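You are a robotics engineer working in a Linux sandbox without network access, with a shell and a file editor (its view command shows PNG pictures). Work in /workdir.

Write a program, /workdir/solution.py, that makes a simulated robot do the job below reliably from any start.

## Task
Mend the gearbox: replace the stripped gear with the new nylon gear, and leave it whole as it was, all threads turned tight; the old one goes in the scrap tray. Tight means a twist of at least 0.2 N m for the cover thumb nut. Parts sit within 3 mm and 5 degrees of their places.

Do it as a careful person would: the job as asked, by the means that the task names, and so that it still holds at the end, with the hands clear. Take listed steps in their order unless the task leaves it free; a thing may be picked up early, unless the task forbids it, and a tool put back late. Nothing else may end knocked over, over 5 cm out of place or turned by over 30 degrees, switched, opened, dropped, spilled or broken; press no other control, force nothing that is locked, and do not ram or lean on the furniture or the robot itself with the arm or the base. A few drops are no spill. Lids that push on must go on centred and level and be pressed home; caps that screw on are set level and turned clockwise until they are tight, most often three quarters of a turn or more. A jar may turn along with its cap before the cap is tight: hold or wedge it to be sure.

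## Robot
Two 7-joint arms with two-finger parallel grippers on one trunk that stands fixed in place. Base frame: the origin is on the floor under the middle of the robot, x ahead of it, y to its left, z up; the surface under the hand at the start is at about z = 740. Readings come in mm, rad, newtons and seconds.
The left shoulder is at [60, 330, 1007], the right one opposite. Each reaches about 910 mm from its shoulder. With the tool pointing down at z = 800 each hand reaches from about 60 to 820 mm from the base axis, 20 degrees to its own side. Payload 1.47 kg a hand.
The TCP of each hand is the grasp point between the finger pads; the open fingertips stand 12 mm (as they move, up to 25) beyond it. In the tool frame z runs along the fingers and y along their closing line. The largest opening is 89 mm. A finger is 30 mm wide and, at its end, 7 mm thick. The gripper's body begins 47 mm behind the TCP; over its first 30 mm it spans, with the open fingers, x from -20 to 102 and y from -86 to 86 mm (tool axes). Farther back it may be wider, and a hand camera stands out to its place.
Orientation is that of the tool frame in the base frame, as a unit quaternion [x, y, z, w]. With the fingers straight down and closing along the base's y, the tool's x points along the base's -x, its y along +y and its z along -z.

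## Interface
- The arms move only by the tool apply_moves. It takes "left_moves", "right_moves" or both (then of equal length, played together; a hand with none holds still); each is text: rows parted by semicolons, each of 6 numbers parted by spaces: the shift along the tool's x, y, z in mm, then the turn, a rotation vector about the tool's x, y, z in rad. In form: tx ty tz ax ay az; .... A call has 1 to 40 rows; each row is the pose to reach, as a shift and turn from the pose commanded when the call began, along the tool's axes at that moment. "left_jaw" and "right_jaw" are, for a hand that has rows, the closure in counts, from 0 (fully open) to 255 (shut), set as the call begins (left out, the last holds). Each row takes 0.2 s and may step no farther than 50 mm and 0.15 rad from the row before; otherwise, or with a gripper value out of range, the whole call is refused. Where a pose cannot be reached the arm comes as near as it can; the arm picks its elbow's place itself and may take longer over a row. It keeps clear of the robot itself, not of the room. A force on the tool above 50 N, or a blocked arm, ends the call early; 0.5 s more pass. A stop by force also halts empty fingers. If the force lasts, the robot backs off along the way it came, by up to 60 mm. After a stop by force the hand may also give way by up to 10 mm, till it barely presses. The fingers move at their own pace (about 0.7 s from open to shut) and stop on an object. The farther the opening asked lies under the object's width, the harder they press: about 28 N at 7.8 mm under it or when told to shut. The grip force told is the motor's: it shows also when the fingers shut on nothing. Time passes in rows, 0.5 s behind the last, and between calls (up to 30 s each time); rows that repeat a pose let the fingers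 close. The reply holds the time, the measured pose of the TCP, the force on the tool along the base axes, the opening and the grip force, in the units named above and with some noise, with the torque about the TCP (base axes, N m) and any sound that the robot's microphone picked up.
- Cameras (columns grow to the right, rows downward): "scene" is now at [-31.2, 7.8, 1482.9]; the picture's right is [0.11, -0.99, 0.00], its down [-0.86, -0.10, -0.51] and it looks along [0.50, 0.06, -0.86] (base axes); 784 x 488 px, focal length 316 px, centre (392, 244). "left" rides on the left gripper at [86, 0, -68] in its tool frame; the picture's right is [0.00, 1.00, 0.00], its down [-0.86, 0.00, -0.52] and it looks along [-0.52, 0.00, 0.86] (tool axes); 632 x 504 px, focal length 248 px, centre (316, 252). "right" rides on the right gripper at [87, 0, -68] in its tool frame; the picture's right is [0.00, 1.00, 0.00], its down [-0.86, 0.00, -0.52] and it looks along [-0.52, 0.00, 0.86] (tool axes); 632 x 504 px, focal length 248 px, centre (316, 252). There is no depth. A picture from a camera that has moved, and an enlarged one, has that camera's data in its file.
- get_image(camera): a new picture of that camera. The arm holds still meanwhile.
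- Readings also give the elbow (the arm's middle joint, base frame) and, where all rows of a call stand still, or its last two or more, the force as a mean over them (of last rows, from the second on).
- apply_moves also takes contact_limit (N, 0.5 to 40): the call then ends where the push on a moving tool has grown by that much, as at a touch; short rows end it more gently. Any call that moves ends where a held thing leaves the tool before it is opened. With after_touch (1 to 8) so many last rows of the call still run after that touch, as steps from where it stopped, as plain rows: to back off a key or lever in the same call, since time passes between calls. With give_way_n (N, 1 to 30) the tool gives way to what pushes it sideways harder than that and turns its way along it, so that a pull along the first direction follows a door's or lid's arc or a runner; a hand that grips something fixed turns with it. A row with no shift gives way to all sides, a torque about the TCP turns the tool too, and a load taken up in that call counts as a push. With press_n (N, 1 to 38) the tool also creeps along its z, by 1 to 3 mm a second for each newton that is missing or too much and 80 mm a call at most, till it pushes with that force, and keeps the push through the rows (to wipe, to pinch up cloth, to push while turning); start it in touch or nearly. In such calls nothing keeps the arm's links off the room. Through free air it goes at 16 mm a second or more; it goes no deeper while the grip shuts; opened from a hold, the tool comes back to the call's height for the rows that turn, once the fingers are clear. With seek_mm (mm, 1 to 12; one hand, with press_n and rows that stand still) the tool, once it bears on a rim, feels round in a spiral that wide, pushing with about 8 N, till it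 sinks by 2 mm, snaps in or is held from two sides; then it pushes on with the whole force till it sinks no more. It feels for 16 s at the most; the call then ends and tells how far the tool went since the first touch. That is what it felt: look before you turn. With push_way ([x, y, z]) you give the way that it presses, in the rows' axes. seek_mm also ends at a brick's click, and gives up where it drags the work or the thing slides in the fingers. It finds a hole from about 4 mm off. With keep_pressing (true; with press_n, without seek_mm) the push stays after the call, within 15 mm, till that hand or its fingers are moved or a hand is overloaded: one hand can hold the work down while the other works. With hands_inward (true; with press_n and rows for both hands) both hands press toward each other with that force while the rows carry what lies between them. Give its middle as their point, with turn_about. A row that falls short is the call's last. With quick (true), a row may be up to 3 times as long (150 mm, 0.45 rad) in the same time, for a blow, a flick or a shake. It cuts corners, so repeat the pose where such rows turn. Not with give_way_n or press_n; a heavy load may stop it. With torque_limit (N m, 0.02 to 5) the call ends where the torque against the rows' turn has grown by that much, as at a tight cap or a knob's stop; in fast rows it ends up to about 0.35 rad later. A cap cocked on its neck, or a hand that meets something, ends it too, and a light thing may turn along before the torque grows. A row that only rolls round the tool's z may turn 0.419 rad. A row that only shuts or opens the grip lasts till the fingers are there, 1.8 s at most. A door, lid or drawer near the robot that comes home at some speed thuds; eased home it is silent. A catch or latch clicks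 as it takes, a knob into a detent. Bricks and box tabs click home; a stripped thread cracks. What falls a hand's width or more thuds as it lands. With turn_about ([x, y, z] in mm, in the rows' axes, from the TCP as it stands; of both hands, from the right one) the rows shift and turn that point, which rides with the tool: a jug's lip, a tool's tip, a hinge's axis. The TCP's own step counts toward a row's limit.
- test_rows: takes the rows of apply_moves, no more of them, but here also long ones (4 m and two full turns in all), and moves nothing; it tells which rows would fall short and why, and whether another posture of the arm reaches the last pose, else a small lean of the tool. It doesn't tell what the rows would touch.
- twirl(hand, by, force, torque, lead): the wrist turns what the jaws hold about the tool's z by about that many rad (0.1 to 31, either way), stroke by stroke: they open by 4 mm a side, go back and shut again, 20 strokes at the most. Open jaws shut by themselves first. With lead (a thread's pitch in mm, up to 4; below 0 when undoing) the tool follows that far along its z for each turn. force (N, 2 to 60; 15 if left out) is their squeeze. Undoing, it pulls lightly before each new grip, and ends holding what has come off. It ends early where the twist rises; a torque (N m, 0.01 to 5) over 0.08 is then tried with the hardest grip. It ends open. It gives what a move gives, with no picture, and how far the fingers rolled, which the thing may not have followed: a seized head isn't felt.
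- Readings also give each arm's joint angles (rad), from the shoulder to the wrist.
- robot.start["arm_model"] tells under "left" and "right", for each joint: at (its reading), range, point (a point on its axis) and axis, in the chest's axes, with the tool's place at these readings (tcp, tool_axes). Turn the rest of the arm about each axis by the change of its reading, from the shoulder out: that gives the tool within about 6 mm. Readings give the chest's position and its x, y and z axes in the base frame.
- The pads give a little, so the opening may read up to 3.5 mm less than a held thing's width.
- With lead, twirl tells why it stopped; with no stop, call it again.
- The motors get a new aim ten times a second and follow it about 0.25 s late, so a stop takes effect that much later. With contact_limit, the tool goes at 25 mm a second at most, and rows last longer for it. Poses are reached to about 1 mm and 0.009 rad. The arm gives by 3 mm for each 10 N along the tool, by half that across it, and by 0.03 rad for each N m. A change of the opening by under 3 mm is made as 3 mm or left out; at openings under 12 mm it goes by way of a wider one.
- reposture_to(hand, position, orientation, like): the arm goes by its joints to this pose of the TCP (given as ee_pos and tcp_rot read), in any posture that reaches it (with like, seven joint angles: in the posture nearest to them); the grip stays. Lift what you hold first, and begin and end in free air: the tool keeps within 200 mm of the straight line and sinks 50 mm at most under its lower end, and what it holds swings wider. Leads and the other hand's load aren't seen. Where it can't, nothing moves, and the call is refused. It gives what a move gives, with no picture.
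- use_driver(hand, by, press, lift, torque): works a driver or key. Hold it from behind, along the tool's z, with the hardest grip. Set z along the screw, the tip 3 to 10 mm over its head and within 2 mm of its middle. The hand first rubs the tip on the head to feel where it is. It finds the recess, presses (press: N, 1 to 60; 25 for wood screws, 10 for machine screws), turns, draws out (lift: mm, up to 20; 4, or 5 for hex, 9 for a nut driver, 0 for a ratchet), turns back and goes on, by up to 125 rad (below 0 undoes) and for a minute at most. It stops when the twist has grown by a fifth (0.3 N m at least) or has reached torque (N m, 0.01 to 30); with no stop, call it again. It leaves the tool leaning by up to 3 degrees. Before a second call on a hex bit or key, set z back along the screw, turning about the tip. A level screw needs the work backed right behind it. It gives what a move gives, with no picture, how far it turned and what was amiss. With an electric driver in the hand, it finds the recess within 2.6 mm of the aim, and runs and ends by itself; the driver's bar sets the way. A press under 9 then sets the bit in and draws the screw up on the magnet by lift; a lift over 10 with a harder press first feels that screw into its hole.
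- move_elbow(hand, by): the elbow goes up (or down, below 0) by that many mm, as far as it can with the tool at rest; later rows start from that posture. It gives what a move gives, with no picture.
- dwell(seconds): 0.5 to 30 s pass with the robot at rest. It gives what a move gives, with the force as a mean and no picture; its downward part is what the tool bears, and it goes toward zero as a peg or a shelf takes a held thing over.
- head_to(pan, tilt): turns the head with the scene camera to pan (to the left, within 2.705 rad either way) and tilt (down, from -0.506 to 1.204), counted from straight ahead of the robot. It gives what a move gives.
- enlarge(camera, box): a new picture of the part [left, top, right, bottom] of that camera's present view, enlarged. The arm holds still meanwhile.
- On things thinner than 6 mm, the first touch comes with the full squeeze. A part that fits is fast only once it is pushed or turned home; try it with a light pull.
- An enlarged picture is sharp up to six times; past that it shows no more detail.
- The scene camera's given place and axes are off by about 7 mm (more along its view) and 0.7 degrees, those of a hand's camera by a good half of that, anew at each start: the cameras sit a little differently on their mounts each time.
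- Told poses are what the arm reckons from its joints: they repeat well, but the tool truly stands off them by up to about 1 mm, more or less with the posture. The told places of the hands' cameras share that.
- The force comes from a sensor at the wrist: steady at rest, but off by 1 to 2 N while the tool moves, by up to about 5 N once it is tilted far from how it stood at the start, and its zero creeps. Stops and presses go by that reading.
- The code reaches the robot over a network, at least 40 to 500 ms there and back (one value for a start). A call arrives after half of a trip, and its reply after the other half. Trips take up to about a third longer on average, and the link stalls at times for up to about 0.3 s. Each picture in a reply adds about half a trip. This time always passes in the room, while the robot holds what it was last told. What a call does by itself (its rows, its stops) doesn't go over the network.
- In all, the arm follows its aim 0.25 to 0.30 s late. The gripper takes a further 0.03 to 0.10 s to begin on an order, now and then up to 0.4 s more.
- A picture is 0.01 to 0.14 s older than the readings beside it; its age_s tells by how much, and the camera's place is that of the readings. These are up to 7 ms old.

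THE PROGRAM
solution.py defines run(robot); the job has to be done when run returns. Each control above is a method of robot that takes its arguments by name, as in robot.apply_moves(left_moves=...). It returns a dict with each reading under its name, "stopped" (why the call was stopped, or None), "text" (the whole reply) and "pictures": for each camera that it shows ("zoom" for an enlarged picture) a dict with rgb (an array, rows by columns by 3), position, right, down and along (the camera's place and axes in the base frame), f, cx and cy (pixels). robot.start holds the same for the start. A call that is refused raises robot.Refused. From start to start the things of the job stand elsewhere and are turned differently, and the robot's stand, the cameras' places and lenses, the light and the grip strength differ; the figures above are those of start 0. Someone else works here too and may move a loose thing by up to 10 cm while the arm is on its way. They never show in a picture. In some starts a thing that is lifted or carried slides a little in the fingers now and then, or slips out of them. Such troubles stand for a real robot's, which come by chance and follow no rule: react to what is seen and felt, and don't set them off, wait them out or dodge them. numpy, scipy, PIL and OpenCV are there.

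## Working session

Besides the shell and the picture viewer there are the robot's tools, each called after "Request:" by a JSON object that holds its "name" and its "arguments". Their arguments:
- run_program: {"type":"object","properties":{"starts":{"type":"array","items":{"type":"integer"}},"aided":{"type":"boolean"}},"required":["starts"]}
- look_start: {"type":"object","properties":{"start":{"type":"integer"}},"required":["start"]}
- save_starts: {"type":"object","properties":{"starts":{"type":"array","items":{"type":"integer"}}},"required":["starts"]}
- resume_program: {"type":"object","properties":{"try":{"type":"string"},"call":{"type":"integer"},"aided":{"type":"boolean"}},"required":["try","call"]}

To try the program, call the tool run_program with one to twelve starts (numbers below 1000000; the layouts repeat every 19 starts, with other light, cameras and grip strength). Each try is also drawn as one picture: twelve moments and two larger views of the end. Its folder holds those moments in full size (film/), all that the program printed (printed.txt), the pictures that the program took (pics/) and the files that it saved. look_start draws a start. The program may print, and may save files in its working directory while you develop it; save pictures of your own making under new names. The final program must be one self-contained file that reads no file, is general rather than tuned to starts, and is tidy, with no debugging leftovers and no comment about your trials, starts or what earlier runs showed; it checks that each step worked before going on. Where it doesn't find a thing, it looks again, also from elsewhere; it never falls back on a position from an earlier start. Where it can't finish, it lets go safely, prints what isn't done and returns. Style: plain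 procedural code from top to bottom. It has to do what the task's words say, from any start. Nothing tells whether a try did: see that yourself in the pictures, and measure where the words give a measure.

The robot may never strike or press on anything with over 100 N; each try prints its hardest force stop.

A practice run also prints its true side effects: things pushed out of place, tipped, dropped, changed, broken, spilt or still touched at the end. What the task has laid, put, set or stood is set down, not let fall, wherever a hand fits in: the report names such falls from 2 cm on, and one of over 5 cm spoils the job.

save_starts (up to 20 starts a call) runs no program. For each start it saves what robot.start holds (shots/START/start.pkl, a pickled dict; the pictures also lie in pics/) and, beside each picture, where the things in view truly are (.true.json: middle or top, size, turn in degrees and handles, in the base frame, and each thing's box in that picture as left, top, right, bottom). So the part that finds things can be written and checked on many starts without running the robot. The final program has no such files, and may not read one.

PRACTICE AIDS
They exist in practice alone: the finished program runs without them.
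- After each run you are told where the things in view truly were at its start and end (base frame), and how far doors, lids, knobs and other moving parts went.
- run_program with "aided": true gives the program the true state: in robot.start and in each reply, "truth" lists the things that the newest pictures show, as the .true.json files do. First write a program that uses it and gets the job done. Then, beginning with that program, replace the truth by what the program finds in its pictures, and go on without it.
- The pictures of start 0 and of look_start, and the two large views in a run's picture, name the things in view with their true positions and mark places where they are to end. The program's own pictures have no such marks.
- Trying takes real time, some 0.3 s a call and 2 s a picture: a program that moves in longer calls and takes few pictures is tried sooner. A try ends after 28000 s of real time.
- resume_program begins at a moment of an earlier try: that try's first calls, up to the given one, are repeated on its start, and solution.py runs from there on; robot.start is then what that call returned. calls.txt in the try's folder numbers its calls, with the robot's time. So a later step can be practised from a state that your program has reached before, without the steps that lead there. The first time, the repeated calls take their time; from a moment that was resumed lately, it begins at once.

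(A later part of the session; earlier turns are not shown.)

```bash
cd /workdir; wc -l dev/main.py; sed -n 1,420p dev/main.py
```

```text
1412 dev/main.py
"""Mend the gearbox: nuts and cover off, stripped gear to the scrap tray, new gear in, cover and nuts on.

Lengths are in mm and angles in rad. A pose is (position, axes) in the base frame; a part's pose
is that of the middle of its underside, with z along its axis.
"""
import itertools
import re

import cv2
import numpy as np
from scipy import ndimage
from scipy.optimize import least_squares
from scipy.spatial.transform import Rotation

# ---------------------------------------------------------------- the robot

SIDE = {"left": 1, "right": -1}
SHOULDER = {"left": np.array([60.0, 330.0]), "right": np.array([60.0, -330.0])}
REACH = 700.0                           # level distance from the shoulder, tool pointing down
TIP = 25.0                              # nearly shut fingertips beyond the TCP
DOWN = np.diag([-1.0, 1.0, -1.0])       # tool axes: fingers down, camera toward the robot
UP = np.array([0.0, 0.0, 1.0])
SHUT = 255
GAP = 14.0                              # how much wider than a part the fingers open
LEANS = (-0.5, -0.25, 0.0, 0.3, 0.5, 0.7, 0.9)                  # of the tool; above 0 its camera rises
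PARKING = {"left": (400.0, 380.0), "right": (430.0, -330.0)}    # x, and y from the board's middle

# ---------------------------------------------------------------- the bench and the kit

WALL_ROOM = 480.0                       # how far to the right of the board's middle an elbow may go
LEAFLET_X = 140.0                       # the leaflet stands at least this far behind the board's middle
TABLE_Z, BOARD_Z, TRAY_Z, CASE_Z, STUD_Z = 740.0, 749.0, 777.0, 795.0, 813.0
CLEAR_Z = 826.0                         # what passes at this height clears the whole gearbox
LOOSE_Z = 786.0                         # and at this height, any part that lies on the board
LOOK_Z, SEARCH_Z = 865.0, 945.0         # TCP heights for close looks and for wider ones
HIGH_Z = 1040.0                         # TCP height that clears the leaflet
BOARD_COLOUR = np.array([132.0, 140.0, 120.0])
STUD_Y = 58.0
PITCH = 1.0
THREAD_RISE = 6.0                       # a nut meets its thread this far above its tight place
TIGHTEN, TIGHT_ENOUGH = 0.3, 0.22       # N m
DEPTH = 6.0                             # fingertips beyond the middle of a grip
TRIES = 8

# Outlines are hulls of circles (x, y, radius); the case's origin is the gear shaft.
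CASE_OUTLINE = [(0.8, 0, 46.4), (51.7, 0, 45.6), (-11.5, 61.3, 12.2), (-11.5, -61.3, 12.2),
                (15.4, 58.4, 15.1), (15.4, -58.4, 15.1)]
COVER_OUTLINE = [(0, 0, 34.85), (0, STUD_Y, 11.7), (0, -STUD_Y, 11.7)]
BOARD_OUTLINE = [(x, y, 0) for x in (-125, 125) for y in (-300, 300)]
TRAY_OUTLINE = [(-52, -52, 3), (52, -52, 3), (52, 52, 3), (-52, 52, 3)]


def outline(circles, z, sign=0, spacing=2.0):
    """Edge points round a hull of circles, as rows of x, y, z, outward normal (2) and sign.

    The sign is 1 where the outside is brighter, -1 where it is darker, 0 where it may be either.
    """
    circles = np.array(circles, float)
    angle = np.linspace(0, 2 * np.pi, 721)
    way = np.c_[np.cos(angle), np.sin(angle)]
    outer = circles[(way @ circles[:, :2].T + circles[:, 2]).argmax(1)]
    path = outer[:, :2] + way * outer[:, 2:]
    length = np.r_[0, np.cumsum(np.linalg.norm(np.diff(path, axis=0), axis=1))]
    at = np.linspace(0, length[-1], max(24, int(length[-1] / spacing)), endpoint=False)
    x, y, angle = (np.interp(at, length, values) for values in (path[:, 0], path[:, 1], angle))
    return np.c_[x, y, np.full(len(x), z), np.cos(angle), np.sin(angle), np.full(len(x), sign)]


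def ring(radius, z, sign=0, x=0.0, y=0.0, spacing=2.0):
    return outline([(x, y, radius)], z, sign, spacing)


def rims(*circles):
    """Points on circles (radius, z) round a part's axis."""
    return np.vstack([ring(radius, z, spacing=1.0)[:, :3] for radius, z in circles])


def gear_face(z):
    return np.vstack([ring(6.3, z, 1, spacing=1.0), ring(11.95, z)])


def cover_face(z):
    return np.vstack([outline(COVER_OUTLINE, z), ring(3.7, z, y=STUD_Y), ring(3.7, z, y=-STUD_Y)])


CASE = {"top": np.vstack([outline(CASE_OUTLINE, 0, 1), ring(20.4, 0, 1, x=66.1), ring(22.5, 0, -1, x=66.1)]),
        "face": 0.0, "height": 0.0}

# top, under: the edges seen from either side; body: the coloured part; seat: the place on the case;
# grips: height, width and the face that the fingers must stay above, the grip for fitting first.
NUT = {"colour": "red", "body": rims((7.85, 0.2), (12.73, 4.2), (12.73, 13.8)), "area": 550.0,
       "top": ring(3.4, 14, 1), "under": np.vstack([ring(3.45, 0, 1), ring(7.85, 0, -1)]),
       "radius": 13.0, "height": 14.0, "grips": [(8.5, 25.3, -np.inf)]}
GEAR = {"area": 2200.0, "top": gear_face(28), "under": gear_face(0), "radius": 27.0, "height": 28.0,
        "grips": [(25.0, 24.0, 16.0), (8.0, 53.0, -np.inf)], "seat": (0, 0, -18.0)}
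PARTS = {
    "left nut": dict(NUT, seat=(0, STUD_Y, 5.0)),
    "right nut": dict(NUT, seat=(0, -STUD_Y, 5.0)),
    "stripped gear": dict(GEAR, colour="tan", body=rims((26.2, 0.2), (26.2, 15.8))),
    "new gear": dict(GEAR, colour="blue", body=rims((27.1, 0.2), (27.1, 15.8))),
    "cover": {"top": np.vstack([cover_face(4.8), ring(18, 23), ring(10.95, 23)]),
              "under": np.vstack([cover_face(0.2), ring(14.15, 0, 1), ring(15.15, 0, -1)]),
              "face": 4.8, "radius": 70.0, "height": 23.0,
              "grips": [(14.0, 40.0, 5.0), (2.5, 69.7, -np.inf)], "seat": (0, 0, 0.0)},
}
NUTS = ("right nut", "left nut")

job = {}                                # all that the program has learnt so far


class Setback(Exception):
    """A step went wrong in a way that looking again and retrying may mend."""


class Stuck(Exception):
    """The job cannot go on."""


# ---------------------------------------------------------------- geometry

def turn(vector):
    return Rotation.from_rotvec(vector).as_matrix()


def turn_vector(axes):
    return Rotation.from_matrix(axes).as_rotvec()


def yawed(angle):
    return turn(UP * angle)


def heading(axes):
    return np.arctan2(-axes[0, 1], axes[1, 1])


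def tilt(axes):
    return np.arccos(np.clip(axes[2, 2], -1, 1))


def leaning(axis):
    """The least turn that takes the vertical to this axis."""
    hinge = np.cross(UP, axis)
    if np.linalg.norm(hinge) < 1e-6:
        return np.eye(3) if axis[2] > 0 else DOWN
    return turn(hinge / np.linalg.norm(hinge) * np.arccos(np.clip(axis[2], -1, 1)))


def tool_axes(yaw, lean=0.0):
    return yawed(yaw) @ turn((0, lean, 0)) @ DOWN


def wrapped(angle, period=2 * np.pi):
    return (angle + period / 2) % period - period / 2


def placed(pose, points):
    return np.asarray(points, float) @ pose[1].T + pose[0]


def at_height(point, z):
    return np.array([point[0], point[1], z], float)


def apart(a, b):
    return np.linalg.norm(np.asarray(a)[:2] - np.asarray(b)[:2])


def outside(circles, pose, points):
    """How far each point lies outside an outline that stands at this pose."""
    circles = np.array(circles, float)
    angle = np.linspace(0, 2 * np.pi, 48, endpoint=False)
    way = np.c_[np.cos(angle), np.sin(angle)]
    local = (np.atleast_2d(points)[:, :2] - pose[0][:2]) @ yawed(heading(pose[1]))[:2, :2]
    return (local @ way.T - (way @ circles[:, :2].T + circles[:, 2]).max(1)).max(1)


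def seat_of(name):
    return placed(job["case"], PARTS[name]["seat"]), job["case"][1]


def ground_z(point):
    return CASE_Z if outside(CASE_OUTLINE, job["case"], point)[0] < 0 else BOARD_Z


def part_points(name):
    """Points that span a part, in its own frame."""
    return np.vstack([PARTS[name][key][:, :3] for key in ("top", "under", "body") if key in PARTS[name]])


def hand_points(width):
    """Points on the fingers at this opening, and points on the gripper and wrist, in the tool frame."""
    fingers = [(x, side * (width / 2 + y), z) for x in (-15, 0, 15) for side in (-1, 1)
               for y, z in ((0, TIP), (8, TIP), (0, 5), (16, 5), (30, -12))]
    gripper = [(x, y, -47) for x in (-20, 40, 102) for y in (-86, -43, 0, 43, 86)]
    wrist = [(x, y, z) for x, y in ((60, 0), (-60, 0), (0, 60), (0, -60)) for z in (-150, -280)]
    return np.array(fingers, float), np.array(gripper + wrist, float)


def footprint(name):
    return COVER_OUTLINE if name == "cover" else [(0, 0, PARTS[name]["radius"])]


def ground_under(name, margin, spacing):
    """A grid of points on a part's footprint and a margin round it."""
    x, y = np.mgrid[-80:81:spacing, -80:81:spacing]
    points = np.c_[x.ravel(), y.ravel(), np.zeros(x.size)]
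    return points[outside(footprint(name), (np.zeros(3), np.eye(3)), points) < margin]


# ---------------------------------------------------------------- moving the arms

def tool_pose(hand):
    reading = job["reading"]
    return (np.array(reading[hand + "_ee_pos"], float),
            Rotation.from_quat(reading[hand + "_tcp_rot"]).as_matrix())


def opening(hand):
    return job["reading"][hand + "_width"]


def jaw_for(width):
    return int(np.clip(round((89.0 - width) / 0.35), 0, SHUT))


def take_reading(hand, reply):
    """Keep a reply after which the hand's commanded pose is known only from its measured one."""
    job["reading"] = reply
    job["aim"][hand] = tool_pose(hand)
    job["doubt"][hand] = np.ones(2)
    return reply


def follow_aim(hand, reply, goal, distance):
    """Rows count from the commanded pose, which is never told: filter it out of the readings."""
    job["reading"] = reply
    position, axes = tool_pose(hand)
    doubt = job["doubt"][hand] + [job["doubt"][hand][1] * (distance / 100) ** 2 + 0.03, 0.02]
    gain = doubt / (doubt + 1)
    job["doubt"][hand] = gain
    job["aim"][hand] = (goal[0] + gain[0] * (position - goal[0]),
                        goal[1] @ turn(gain[1] * turn_vector(goal[1].T @ axes)))


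def rows_text(hand, rows):
    return {hand + "_moves": "; ".join(" ".join("%.4f" % value for value in row) for row in rows)}


def send_rows(hand, rows, jaw=None, **options):
    if jaw is not None:
        options[hand + "_jaw"] = jaw
    return job["robot"].apply_moves(**rows_text(hand, rows), **options)


def check_held(hand):
    name = job["held"]
    if name and hand == job["hand"] and opening(hand) < job["held width"] - 6:
        job["held"] = None
        position, axes = tool_pose(hand)
        job["lies"][name] = (at_height(position, ground_z(position)), yawed(heading(axes @ job["hold"][1])))
        raise Setback("the %s slipped out of the fingers" % name)


def bearing(hand, position):
    x, y = position[:2] - SHOULDER[hand]
    return np.arctan2(y, x)


def easy_heading(hand, position):
    """The heading nearest to straight ahead that keeps the wrist off its limit."""
    side = SIDE[hand]
    return side * max(0.0, side * bearing(hand, position) + 0.3)


def wrist_swing(hand, position, axes):
    """The turn about the vertical to this pose, the way round that the wrist allows."""
    start, start_axes = job["aim"][hand]
    side = SIDE[hand]
    swing = wrapped(heading(axes) - heading(start_axes))
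    if abs(swing) < 0.2 and apart(start, position) < 60:
        return swing
    joint = job["reading"][hand + "_joint angles"][6] + np.pi
    wrist = joint + wrapped(side * (heading(start_axes) - bearing(hand, start)) - joint)
    wrist += side * (swing - bearing(hand, position) + bearing(hand, start))
    if wrist > 2 * np.pi - 0.4:
        return swing - side * 2 * np.pi
    return swing + side * 2 * np.pi if wrist < -0.6 else swing


def board_middle(hand):
    """The y of the board's middle; till that is known, one that leaves this hand little room."""
    return job["board"][0][1] if "board" in job else -100.0 * SIDE[hand]


def elbow_room(hand):
    limit = WALL_ROOM - board_middle(hand) if hand == "right" else 600.0
    return limit - SIDE[hand] * job["reading"][hand + "_elbow"][1]


def tuck_elbow(hand):
    """Raise an elbow that has swung out toward the end of its room."""
    x, y = job["reading"][hand + "_elbow"][:2] - SHOULDER[hand]
    way = bearing(hand, job["aim"][hand][0])
    if elbow_room(hand) < 150 and SIDE[hand] * (y * np.cos(way) - x * np.sin(way)) > 30:
        follow_aim(hand, job["robot"].move_elbow(hand=hand, by=150), job["aim"][hand], 0.0)


def move(hand, position, axes, step=40.0, jaw=None, feel=None, far=False):
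    """Go straight to a pose. With feel (N), stop at a touch; tell whether there was one.

    A far move goes in legs so short that the elbow stays within its room.
    """
    options = {"contact_limit": feel} if feel else {}
    strays = 0
    while strays < 5:
        if far:
            tuck_elbow(hand)
        start, start_axes = job["aim"][hand]
        shift = position - start
        swing = wrist_swing(hand, position, axes)
        lean = turn_vector(start_axes.T @ yawed(-swing) @ axes)
        angle = abs(swing) + np.linalg.norm(lean)
        count = int(max(np.linalg.norm(shift) / step, angle / 0.135)) + 1
        sent = min(count, 40, int(count * 2.8 / max(angle, 0.1)))
        if far:
            sent = min(sent, max(1, int(elbow_room(hand) / 25)))
        path = [(start + shift * t, yawed(swing * t) @ start_axes @ turn(lean * t))
                for t in np.arange(1, sent + 1) / count]
        rows = [np.r_[(p - start) @ start_axes, turn_vector(start_axes.T @ a)] for p, a in path]
        reply = send_rows(hand, rows, jaw, **options)
        follow_aim(hand, reply, path[-1], np.linalg.norm(path[-1][0] - start))
        reached, reached_axes = tool_pose(hand)
        astray = (np.linalg.norm(reached - path[-1][0]) > 2.5
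                  or np.linalg.norm(turn_vector(reached_axes.T @ path[-1][1])) > 0.03)
        if reply["stopped"] or astray:
            take_reading(hand, reply)
            strays += 1
        check_held(hand)
        if reply["stopped"] and feel:
            return True
        if reply["stopped"]:
            raise Setback("the %s arm was %s" % (hand, reply["stopped"]))
        if sent == count and not astray:
            return False
    raise Setback("the %s arm cannot reach %s" % (hand, np.round(position)))


def in_reach(hand, position, axes):
    start, start_axes = job["aim"][hand]
    row = np.r_[(position - start) @ start_axes, turn_vector(start_axes.T @ axes)]
    return "fall short" not in job["robot"].test_rows(**rows_text(hand, [row]))["text"]


def set_jaw(hand, jaw):
    reply = send_rows(hand, np.zeros((4, 6)), jaw)
    follow_aim(hand, reply, job["aim"][hand], 0.0)


def press(hand, force, **options):
    take_reading(hand, send_rows(hand, np.zeros((5, 6)), press_n=force, **options))
    check_held(hand)


def leans(hold):
    """Whether the tool must lean to stand a part upright that it holds in this way."""
    return tilt(DOWN @ hold[1]) > 0.1


def clear_height(hand):
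    """The lowest TCP height at which the hand and its load pass over everything on the board."""
    depth = -(np.vstack(hand_points(0)) @ job["aim"][hand][1][2]).min()
    if job["held"] and hand == job["hand"]:
        depth = max(depth, 100 if leans(job["hold"]) else job["hold"][0][2])
    return CLEAR_Z + depth


def rise(hand, z=None, step=20.0):
    position, axes = job["aim"][hand]
    z = z or clear_height(hand)
    if position[2] < z - 2:
        move(hand, at_height(position, z), axes, step)


def travel(hand, position, axes, jaw=None):
    """Go to a pose by a way that passes over the things on the board."""
    step = 25.0 if job["held"] else 40.0
    rise(hand)
    level = max(position[2], clear_height(hand))
    start = job["aim"][hand][0]
    if start[2] > level + 60 and apart(start, position) > 60:
        move(hand, at_height(position, level + 60), axes, step, jaw, far=True)
    move(hand, at_height(position, level), axes, step, jaw, far=True)
    tuck_elbow(hand)
    if position[2] < level - 0.5:
        move(hand, position, axes, 15.0)


def park(hand):
    """Out of the way: high up beside the gearbox, with the elbow in."""
    position = np.array([PARKING[hand][0], board_middle(hand) + PARKING[hand][1], HIGH_Z])
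    if np.linalg.norm(job["aim"][hand][0] - position) > 10:
        travel(hand, position, tool_axes(easy_heading(hand, position)))


def stretch(hand, *points):
    """How far a hand must reach for these points; being cramped or crossing over counts like reaching far."""
    middle = job["board"][0][1] if "board" in job else points[0][1]
    distances = [apart(SHOULDER[hand], point) for point in points]
    crossing = max(SIDE[hand] * (middle - point[1]) for point in points)
    return max(max(distances), min(950 - min(distances), REACH - 25), 480 + 1.4 * crossing)


def use_hand(hand):
    job["hand"] = hand
    park("left" if hand == "right" else "right")
    return hand


def hand_for(*points):
```

```bash
cd /workdir; sed -n 420,900p dev/main.py
```

```text
def hand_for(*points):
    """Get ready to work at these points with the hand that reaches them best."""
    hand = job["hand"]
    if stretch(hand, *points) > min(REACH - 20, min(stretch(other, *points) for other in SIDE) + 30):
        hand = min(SIDE, key=lambda other: stretch(other, *points))
    return use_hand(hand)


# ---------------------------------------------------------------- pictures

def view_of(picture, mount=np.zeros(6)):
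    """A picture with its camera's pose, corrected by the mount's error (shift and turn)."""
    told = np.array([picture["right"], picture["down"], picture["along"]], float).T
    eye = np.array(picture["position"], float)
    return {"rgb": picture["rgb"], "f": picture["f"], "centre": np.array([picture["cx"], picture["cy"]]),
            "eye": eye + told @ mount[:3], "axes": told @ turn(mount[3:])}


def project(view, points):
    local = (np.asarray(points, float) - view["eye"]) @ view["axes"]
    return local[..., :2] / np.maximum(local[..., 2:], 1.0) * view["f"] + view["centre"]


def pixel_size(view, points):
    return (np.asarray(points, float) - view["eye"]) @ view["axes"][:, 2] / view["f"]


def cast(view, pixels, z):
    """Where the rays of these pixels meet the level z."""
    flat = (np.asarray(pixels, float) - view["centre"]) / view["f"]
    rays = np.concatenate([flat, np.ones_like(flat[..., :1])], -1) @ view["axes"].T
    return view["eye"] + rays * (z - view["eye"][2]) / np.minimum(rays[..., 2:], -1e-3)


def sample(image, pixels):
    pixels = (pixels - 0.5).astype(np.float32)
    return cv2.remap(image, pixels[..., 0], pixels[..., 1], cv2.INTER_LINEAR, borderMode=cv2.BORDER_REPLICATE)


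def in_picture(view, pixels, margin=2):
    return np.all((pixels > margin) & (pixels < np.array(view["rgb"].shape[1::-1]) - margin), axis=-1)


def balanced(picture, camera):
    return dict(picture, rgb=(picture["rgb"] * job["gains"][camera]).astype(np.float32))


def wide_view(camera):
    picture = job["robot"].get_image(camera=camera)["pictures"][camera]
    return view_of(balanced(picture, camera), job["mount"][camera])


def close_picture(hand, centre, radius):
    """An enlarged hand-camera picture of a level disc, taken once the arm has settled."""
    job["reading"] = job["robot"].dwell(seconds=0.5)
    position, axes = tool_pose(hand)
    lens = job["lens"][hand]
    whole = view_of(dict(lens, position=position + axes @ lens["position"],
                         **{key: axes @ lens[key] for key in ("right", "down", "along")}), job["mount"][hand])
    pixels = project(whole, ring(radius, 0, spacing=20.0)[:, :3] + centre)
    size = np.array(lens["rgb"].shape[1::-1])
    low = np.clip(pixels.min(0), 0, size - 40)
    high = np.clip(pixels.max(0), low + 40, size)
    box = [int(value) for value in (*low, *high)]
    return balanced(job["robot"].enlarge(camera=hand, box=box)["pictures"]["zoom"], hand)


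def close_view(hand, centre, radius):
    return view_of(close_picture(hand, centre, radius), job["mount"][hand])


def look_from(hand, target, yaw=0.0, beyond=0.0, z=LOOK_Z, jaw=None):
    """Bring the tool over a target, or so far beyond it that the camera looks straight down."""
    axes = tool_axes(yaw)
    out = (target - beyond * axes[:, 0])[:2] - SHOULDER[hand]
    place = SHOULDER[hand] + out * min(1.0, REACH / np.linalg.norm(out))
    travel(hand, at_height(place, max(z, clear_height(hand))), axes, jaw)


# ---------------------------------------------------------------- finding things in pictures

def colour_mask(view, colour):
    red, green, blue = np.moveaxis(cv2.GaussianBlur(view["rgb"].astype(np.float32), (0, 0), 0.7), -1, 0)
    if colour == "red":
        return red - np.maximum(green, blue) > 0.48 * (red + 10)
    if colour == "blue":
        return (blue - red > 0.33 * (blue + 14)) & (blue > 1.1 * green)
    tan = (red - blue > 0.22 * (red + 14)) & (green > 0.72 * red) & (green < 0.99 * red) & (red > 60)
    return ndimage.binary_opening(tan)


def blobs(view, colour, z):
    """Patches of a colour, each with its hull (pixels), its place at level z and its cross-section."""
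    mask = colour_mask(view, colour).astype(np.uint8)
    found = []
    for contour in cv2.findContours(mask, cv2.RETR_EXTERNAL, cv2.CHAIN_APPROX_NONE)[0]:
        if len(contour) < 10:
            continue
        corners = contour.reshape(-1, 1, 2) + np.array([(0.5, 0), (0, 0.5), (1, 0.5), (0.5, 1)])
        hull = cv2.convexHull(corners.reshape(-1, 2).astype(np.float32))[:, 0]
        moments = cv2.moments(hull)
        place = cast(view, np.array([moments["m10"], moments["m01"]]) / moments["m00"], z)
        depth = pixel_size(view, place) * view["f"]
        area = moments["m00"] * pixel_size(view, place) ** 2 * depth / np.linalg.norm(place - view["eye"])
        found.append({"hull": hull, "place": place, "area": area, "whole": in_picture(view, hull).all()})
    return found


def part_blobs(view, shape, near, least=0.45):
    """Patches that have a part's colour and size, the nearest to a point first."""
    found = [blob for blob in blobs(view, shape["colour"], near[2])
             if least < blob["area"] / shape["area"] < 2.2]
    return sorted(found, key=lambda blob: apart(blob["place"], near))


def edge_field(view, grid, cell, signed):
    """The way and the strength of the picture's edges on a plane grid, as complex numbers.

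    Unsigned, the angles are doubled, so that it does not matter which side is the brighter one.
    """
    pixels = project(view, grid)
    blur = np.clip(0.6 * cell / abs(pixel_size(view, grid.mean((0, 1)))), 0.5, 6)
    image = sample(cv2.GaussianBlur(view["rgb"].astype(np.float32), (0, 0), blur), pixels)
    slope = np.gradient(image, axis=0) + 1j * np.gradient(image, axis=1)
    slope *= in_picture(view, pixels)[..., None]
    field, full = (slope.sum(-1), 12.0) if signed else ((slope ** 2).sum(-1), 25.0)
    return field / (np.abs(field) + full)


def match_outline(shape, views, pose, span, degrees, cell=1.5):
    """Shift a pose in its plane and turn it so that a shape's outline fits best; give it and its score."""
    edges = shape["top"][np.abs(shape["top"][:, 2] - shape["face"]) < 1]
    signed = edges[:, 5].any()
    margin = int(np.linalg.norm(edges[:, :2], axis=1).max() / cell) + 2
    half = margin + int(span / cell)
    x, y = np.mgrid[-half:half + 1, -half:half + 1] * cell
    grid = placed(pose, np.dstack([x, y, np.full(x.shape, shape["face"])]))
    field = np.mean([edge_field(view, grid, cell, signed) for view in views], axis=0)
    field = np.dstack([field.real, field.imag]).astype(np.float32)
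    best = (None, -np.inf)
    for angle in np.radians(degrees):
        points = (edges[:, 0] + 1j * edges[:, 1]) * np.exp(1j * angle) / cell
        normals = (edges[:, 3] + 1j * edges[:, 4]) * np.exp(1j * angle)
        normals = normals * edges[:, 5] if signed else normals ** 2
        pattern = np.zeros((2 * margin + 1, 2 * margin + 1, 2), np.float32)
        cells = np.round([points.real, points.imag]).astype(int) + margin
        np.add.at(pattern, tuple(cells), np.c_[normals.real, normals.imag])
        scores = cv2.matchTemplate(field, pattern, cv2.TM_CCORR) / len(edges)
        if scores.max() > best[1]:
            shift = (np.array(np.unravel_index(scores.argmax(), scores.shape)) - (half - margin)) * cell
            best = ((placed(pose, (*shift, 0)), pose[1] @ yawed(angle)), scores.max())
    return best


def find_edges(view, edges, pose, span):
    """Seek each model edge across its line in the picture: points, pixels, normals, mm per pixel."""
    points = placed(pose, edges[:, :3])
    pixels = project(view, points)
    outward = project(view, points + 0.2 * edges[:, 3:5] @ pose[1][:, :2].T) - pixels
    along = project(view, points + 0.2 * np.c_[-edges[:, 4], edges[:, 3]] @ pose[1][:, :2].T) - pixels
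    along /= np.linalg.norm(along, axis=1, keepdims=True) + 1e-9
    normal = np.c_[along[:, 1], -along[:, 0]]
    normal *= np.sign((normal * outward).sum(1))[:, None]
    size = pixel_size(view, points)
    steps = np.arange(-span - 0.6, span + 0.61, 0.1)
    line = pixels[:, None] + normal[:, None] * (steps / size[:, None])[..., None]
    image = view["rgb"].astype(np.float32)
    profile = sum(sample(image, line + (along * side / size[:, None])[:, None]) for side in (-0.5, 0, 0.5)) / 3
    slope = ndimage.gaussian_filter1d(profile, 2.0, axis=1, order=1) * 10
    strength = np.where(edges[:, 5:] == 0, np.linalg.norm(slope, axis=2), edges[:, 5:] * slope.sum(2) / 1.73)
    peaks = (strength >= np.roll(strength, 1, 1)) & (strength >= np.roll(strength, -1, 1)) & (np.abs(steps) <= span)
    best = (np.sqrt(np.maximum(strength, 0)) * peaks * np.exp(-0.5 * (steps / span) ** 2)).argmax(1)
    rows = np.arange(len(edges))
    good = peaks[rows, best] & (strength[rows, best] > 12) & in_picture(view, pixels)
    return edges[good, :3], line[rows, best][good], normal[good], size[good]


def facing_edges(shape, view, pose):
    return shape["top" if (view["eye"] - pose[0]) @ pose[1][:, 2] > 0 else "under"]


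def fit(shape, views, pose, spread, frame=np.eye(3), spans=(2.5, 1.5, 0.8)):
    """Fit a shape's edges and coloured silhouette to pictures; give the pose and the share that agrees.

    spread tells how far the pose may be off: shifts along the frame's axes and turns about them.
    """
    spread = np.array(spread, float)
    pivot = UP * shape["height"] / 2
    angle = np.linspace(0, 2 * np.pi, 48, endpoint=False)
    ways = np.c_[np.cos(angle), np.sin(angle)]
    silhouettes = []
    for view in views if "body" in shape else []:
        found = part_blobs(view, shape, placed(pose, shape["body"].mean(0)), least=0.25)
        if not found:
            return pose, 0.0
        silhouettes.append((view, (found[0]["hull"] @ ways.T).max(0)))

    def pose_at(values):
        change = np.zeros(6)
        change[spread > 0] = values * spread[spread > 0]
        axes = turn(frame @ change[3:]) @ pose[1]
        return placed(pose, pivot) + frame @ change[:3] - axes @ pivot, axes

    def misses(values, seen, lit):
        trial = pose_at(values)
        parts = []
        for view, extent in silhouettes:
            # The colour fades in the shade, so the patch may end anywhere beyond the body's upper half.
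            reach = project(view, placed(trial, shape["body"])) @ ways.T
            parts.append((np.clip(extent, reach[lit].max(0), reach.max(0)) - extent) * pixel_size(view, trial[0]))
        parts += [((project(view, placed(trial, points)) - pixels) * normal).sum(1) * size
                  for view, (points, pixels, normal, size) in seen]
        return np.concatenate(parts)

    values = np.zeros((spread > 0).sum())
    rounds = [(0, 2.0), (0, 0.5)] * bool(silhouettes) + [(span, span / 4) for span in spans]
    for span, scale in rounds:
        now = pose_at(values)
        edges = [facing_edges(shape, view, now) for view in views]
        seen = [(view, find_edges(view, sought, now, span)) for view, sought in zip(views, edges) if span]
        heights = placed(now, shape.get("body", shape["top"])[:, :3])[:, 2]
        lit = heights > (heights.min() + heights.max()) / 2
        values = least_squares(lambda v: np.r_[misses(v, seen, lit), 0.3 * v], values,
                               loss="cauchy", f_scale=scale, max_nfev=30).x
    total = sum(map(len, edges)) + len(silhouettes) * len(ways)
    return pose_at(values), (np.abs(misses(values, seen, lit)) < 0.4).sum() / total


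# ---------------------------------------------------------------- finding the gearbox and the tray

def overviews():
    """Ever more pictures of the bench: from the head, then from each hand in several places."""
    for hand in SIDE:
        park(hand)
    yield wide_view("scene")
    middle = job["board"][0] if "board" in job else np.array([490.0, 0.0, 0.0])
    for x, y, z in ((-40, 0, 980), (-40, -200, 930), (-40, 200, 930), (40, -130, 900), (40, 130, 900),
                    (-130, 0, 900)):
        target = middle + [x, y, 0]
        hand = hand_for(target)
        look_from(hand, target, easy_heading(hand, target), z=z if "board" in job else HIGH_Z, jaw=0)
        yield wide_view(hand)


def nut_pairs(view):
    """Where two red patches lie as the thumb nuts do: the likeliest first, as (middle, heading)."""
    level = STUD_Z - 4
    places = [blob["place"] for blob in part_blobs(view, NUT, at_height(view["eye"], level), least=0.3)]
    pairs = [(a, b) for a in places for b in places
             if a[1] < b[1] and abs(apart(a, b) - 2 * STUD_Y) < 12 and 250 < a[0] < 750 and abs(a[1]) < 400]
    pairs.sort(key=lambda pair: abs(apart(*pair) - 2 * STUD_Y) + 0.05 * pair[0][0])
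    return [(at_height((a + b) / 2, CASE_Z), np.arctan2(a[0] - b[0], b[1] - a[1])) for a, b in pairs]


def stud_tip(view, near):
    """The pixel of the bright stud tip inside the nut next to a point, or None."""
    found = [blob for blob in part_blobs(view, NUT, near) if blob["whole"] and apart(blob["place"], near) < 22]
    if not found:
        return None
    inside = np.zeros(view["rgb"].shape[:2], np.uint8)
    cv2.fillConvexPoly(inside, found[0]["hull"].astype(np.int32), 1)
    size = pixel_size(view, near)
    inside = ndimage.distance_transform_edt(inside) * size > 3
    green = cv2.GaussianBlur(view["rgb"][..., 1].astype(np.float32), (0, 0), 0.6)
    patches, count = ndimage.label(inside & ~colour_mask(view, "red"))
    if not count:
        return None
    hole = patches == 1 + np.argmax(ndimage.sum(green, patches, range(1, count + 1)))
    hole = ndimage.binary_dilation(hole, iterations=2)
    dark, bright = np.percentile(green[hole], (10, 90))
    weight = np.clip(2 * (green - dark) / (bright - dark + 1) - 0.5, 0, 1) * hole
    if not 4 < weight.sum() * size ** 2 < 30:
        return None
    return np.array(ndimage.center_of_mass(weight))[::-1] + 0.5


def calibrate(hand):
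    """Find the error of a hand camera's mount by sighting the two stud tips from several sides."""
    studs = np.array([(0, -STUD_Y, STUD_Z - CASE_Z), (0, STUD_Y, STUD_Z - CASE_Z)])
    centre, yaw = job["case"][0], heading(job["case"][1])
    sights = []
    for swing, beyond, z in ((0, 0, 885), (np.pi, 0, 880), (np.pi, 60, 920), (np.pi / 2, 0, 920), (0, 65, 880)):
        look_from(hand, centre, SIDE[hand] * swing, beyond, z, jaw=40)
        picture = close_picture(hand, at_height(centre, STUD_Z), 88)
        for stud in studs:
            pixel = stud_tip(view_of(picture, job["mount"][hand]), placed(job["case"], stud))
            if pixel is not None:
                sights.append((picture, stud, pixel))
    if len(sights) < 7:
        raise Setback("the stud tips were not seen well enough")

    def misses(values):
        case = (centre + np.r_[values[6:8], 0], yawed(yaw + values[8]))
        views = [view_of(picture, values[:6]) for picture, _, _ in sights]
        return np.concatenate([(project(view, placed(case, stud)) - pixel) * pixel_size(view, case[0])
                               for view, (_, stud, pixel) in zip(views, sights)])

    values = np.zeros(9)
    for scale in (5.0, 0.3):
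        values = least_squares(lambda v: np.r_[misses(v), v[:3] / 40, v[3:6] / 0.05], values, loss="cauchy",
                               f_scale=scale, x_scale=[1, 1, 1, .01, .01, .01, 1, 1, .01]).x
    if np.percentile(np.abs(misses(values)), 85) > 1.2:
        raise Setback("the views of the %s camera disagree" % hand)
    job["mount"][hand] = values[:6]
    job["case"] = (centre + np.r_[values[6:8], 0], yawed(yaw + values[8]))


def balance_colours(hand):
    """Take out a hand camera's colour cast, with the board beside the gearbox as the reference."""
    view = wide_view(hand)
    points = [(x, side * y, 0) for x in range(-60, 41, 10) for y in range(100, 161, 10) for side in (-1, 1)]
    colours = sample(view["rgb"], project(view, placed(job["board"], points))[None])[0]
    job["gains"][hand] = np.clip(job["gains"][hand] * BOARD_COLOUR / np.median(colours, axis=0), 0.6, 1.6)


def locate_case(hand):
    """Measure the case's pose from straight above; give the picture that it was measured in."""
    for attempt in range(4):
        centre = job["case"][0]
        look_from(hand, centre, beyond=76, z=880, jaw=None if job["held"] else 60)
        view = close_view(hand, placed(job["case"], (22, 0, 0)), 90)
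        pose, _ = match_outline(CASE, [view], job["case"], 20, range(-12, 13, 3))
        pose, share = fit(CASE, [view], pose, (5, 5, 0, 0, 0, 0.1))
        if share > (0.35 if job["held"] else 0.5):
            job["case"] = pose
            return view
        look_from(hand, centre, z=930 + 30 * attempt)
        job["case"], _ = match_outline(CASE, [wide_view(hand)], job["case"], 130, range(0, 360, 4))
    raise Stuck("the gearbox is not to be found")


def find_gearbox():
    def views():
        yield view_of(job["robot"].start["pictures"]["scene"])
        yield from overviews()

    for view in views():
        for centre, yaw in nut_pairs(view)[:2]:
            try:
                hand = hand_for(centre)
                look_from(hand, centre, z=HIGH_Z, jaw=40)
                above = close_view(hand, centre, 170)
                for centre, yaw in nut_pairs(above)[:1]:
                    job["case"], score = match_outline(CASE, [above], (centre, yawed(yaw)), 15, (0, 180))
                    if score < 0.25:
                        raise Setback("that is not the gearbox")
                    job["board"] = (at_height(centre, BOARD_Z), np.eye(3))
                    for hand in sorted(SIDE, key=lambda other: other != hand):
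                        calibrate(use_hand(hand))
                        balance_colours(hand)
                    return
            except Setback as trouble:
                print("Looking again:", trouble)
    raise Stuck("the gearbox is not to be found")


def tray_in(view):
    """The pose of the red scrap tray in a picture, or None."""
    for blob in blobs(view, "red", TRAY_Z):
        centre, size, degrees = cv2.minAreaRect(cast(view, blob["hull"], TRAY_Z)[:, :2].astype(np.float32))
        if blob["whole"] and 90 < min(size) and max(size) < 150 and apart(centre, job["board"][0]) < 400:
            return at_height(centre, BOARD_Z), yawed(np.radians(degrees))
    return None


def find_tray():
    for view in overviews():
        job["tray"] = tray_in(view)
        if job["tray"]:
            return view
    raise Stuck("the scrap tray is not to be found")


# ---------------------------------------------------------------- finding loose parts

def is_other_nut(name, place):
    return name in NUTS and any(apart(place, job["lies"].get(other, seat_of(other))[0]) < 20
                                for other in NUTS if other != name)


def candidates(name, view):
    """Rough poses of what may be this part in a picture, the nearest to where it last lay first."""
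    shape = PARTS[name]
    near = job["lies"].get(name, job["board"])[0]
    if name == "cover":
        pose, score = match_outline(shape, [view], (at_height(near, BOARD_Z), np.eye(3)), 220, range(0, 180, 4))
        return [pose] if score > 0.25 else []
    places = [at_height(blob["place"], z) for z in (CASE_Z, BOARD_Z)
              for blob in part_blobs(view, shape, at_height(near, z + 12)) if ground_z(blob["place"]) == z]
    return [(place, np.eye(3)) for place in sorted(places, key=lambda place: apart(place, near))
            if outside(BOARD_OUTLINE, job["board"], place)[0] < 120
            and place[0] < job["board"][0][0] + LEAFLET_X + 10 and not is_other_nut(name, place)]


def either_way_up(pose):
    """A pose of the cover, and the one with its plate in the same place but upside down."""
    return [pose, (placed(pose, (0, 0, 5)), pose[1] @ DOWN)]


def search_cover(hand, near):
    """The rough pose of the cover near a point, however it leans: planes of every slope are tried."""
    shape = PARTS["cover"]
    centre = at_height(near, LOOSE_Z)
    views = []
    for swing in (0.0, 1.5, 3.0):
        look_from(hand, centre, easy_heading(hand, centre) + SIDE[hand] * swing, z=SEARCH_Z, jaw=0)
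        views.append(close_view(hand, centre, 150))
    slopes = [turn(yawed(way)[:, 0] * slope) for slope in np.radians((0, 20, 40, 60, 80))
              for way in np.linspace(0, 2 * np.pi, 1 + int(18 * np.sin(slope)), endpoint=False)]
    matches = [match_outline(shape, views, (centre + axes[:, 2] * level, axes), 75, range(0, 180, 9), 2.5)
               for axes in slopes for level in range(-63, 64, 9)]
    starts = [start for pose, _ in sorted(matches, key=lambda match: -match[1])[:8] for start in either_way_up(pose)]
    fits = [fit(shape, views, start, (10, 10, 10, 0.3, 0.3, 0.2), start[1], (6, 4, 4, 2.5, 1.5, 0.8))
            for start in starts]
    return max(fits, key=lambda result: result[1])[0]


def best_pose(name, views, guess, places):
    """The pose of a loose part that fits these views best, and the share of it that agrees.

    places tells, for a coloured part, a point on each view's ray toward it.
    """
    shape = PARTS[name]
    if name == "cover":
        starts = either_way_up(match_outline(shape, views, guess, 25, range(-20, 21, 2))[0])
        level, free = (5, 5, 3, 0, 0, 0.1), (5, 5, 3, 0.1, 0.1, 0.1)
    else:
        rays = [(place - view["eye"]) / np.linalg.norm(place - view["eye"]) for place, view in zip(places, views)]
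        across = [np.eye(3) - np.outer(ray, ray) for ray in rays]
        centre = np.linalg.solve(sum(across), sum(a @ view["eye"] for a, view in zip(across, views)))
        turns = [np.eye(3), DOWN] + [turn(yawed(way * np.pi / 3)[:, 0] * slope)
                                     for slope in (0.8, 1.6, 2.4) for way in range(6)]
        starts = [(centre - axes @ shape["body"].mean(0), axes) for axes in turns]
        level, free = (10, 10, 10, 0, 0, 0), (10, 10, 10, 1, 1, 0)
    best = (None, 0.0)
    for count, (start, spread) in enumerate([(start, level) for start in starts[:2]] + [(s, free) for s in starts]):
        pose, share = fit(shape, views, start, spread, start[1])
        share -= 0.05 * (spread == free)
        if share > best[1] and TABLE_Z - 5 < placed(pose, part_points(name))[:, 2].min() < CLEAR_Z:
            best = (pose, share)
        if count and best[1] > 0.8:
            break
    return best


def measure(hand, name, guess):
    """The exact pose of a loose part near a guess, from two or three sides, or None if it is not there."""
    shape = PARTS[name]
    centre = placed(guess, (0, 0, shape["height"] / 2))
    views, places = [], []
    for swing in (1.2, 0.0, 2.8):
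        look_from(hand, centre, easy_heading(hand, centre) + SIDE[hand] * swing, beyond=15,
                  z=max(LOOK_Z, centre[2] + 90), jaw=jaw_for(66))
        views.append(close_view(hand, centre, max(shape["radius"] + 25, 60)))
        if name != "cover":
            found = [blob["place"] for blob in part_blobs(views[-1], shape, centre, least=0.3) if blob["whole"]]
            if not found:
                return None
            centre = found[0]
            places.append(centre)
        if len(views) > 1:
            pose, share = best_pose(name, views, guess, places)
            if share < 0.3 or share > 0.7 and tilt(pose[1]) < 0.5:
                break
    return pose if share > 0.45 and not is_other_nut(name, pose[0]) else None


def find_part(name, *errands):
    """Find a loose part, searching ever wider; give the hand that suits it and the errands' places."""
    def guesses():
        if name in job["lies"]:
            last = job["lies"][name]
            yield last
            hand = hand_for(last[0])
            look_from(hand, last[0], easy_heading(hand, last[0]), z=SEARCH_Z, jaw=0)
            yield from candidates(name, wide_view(hand))[:2]
            if name == "cover":
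                yield search_cover(hand_for(last[0]), last[0])
        for view in overviews():
            yield from candidates(name, view)[:2]
```

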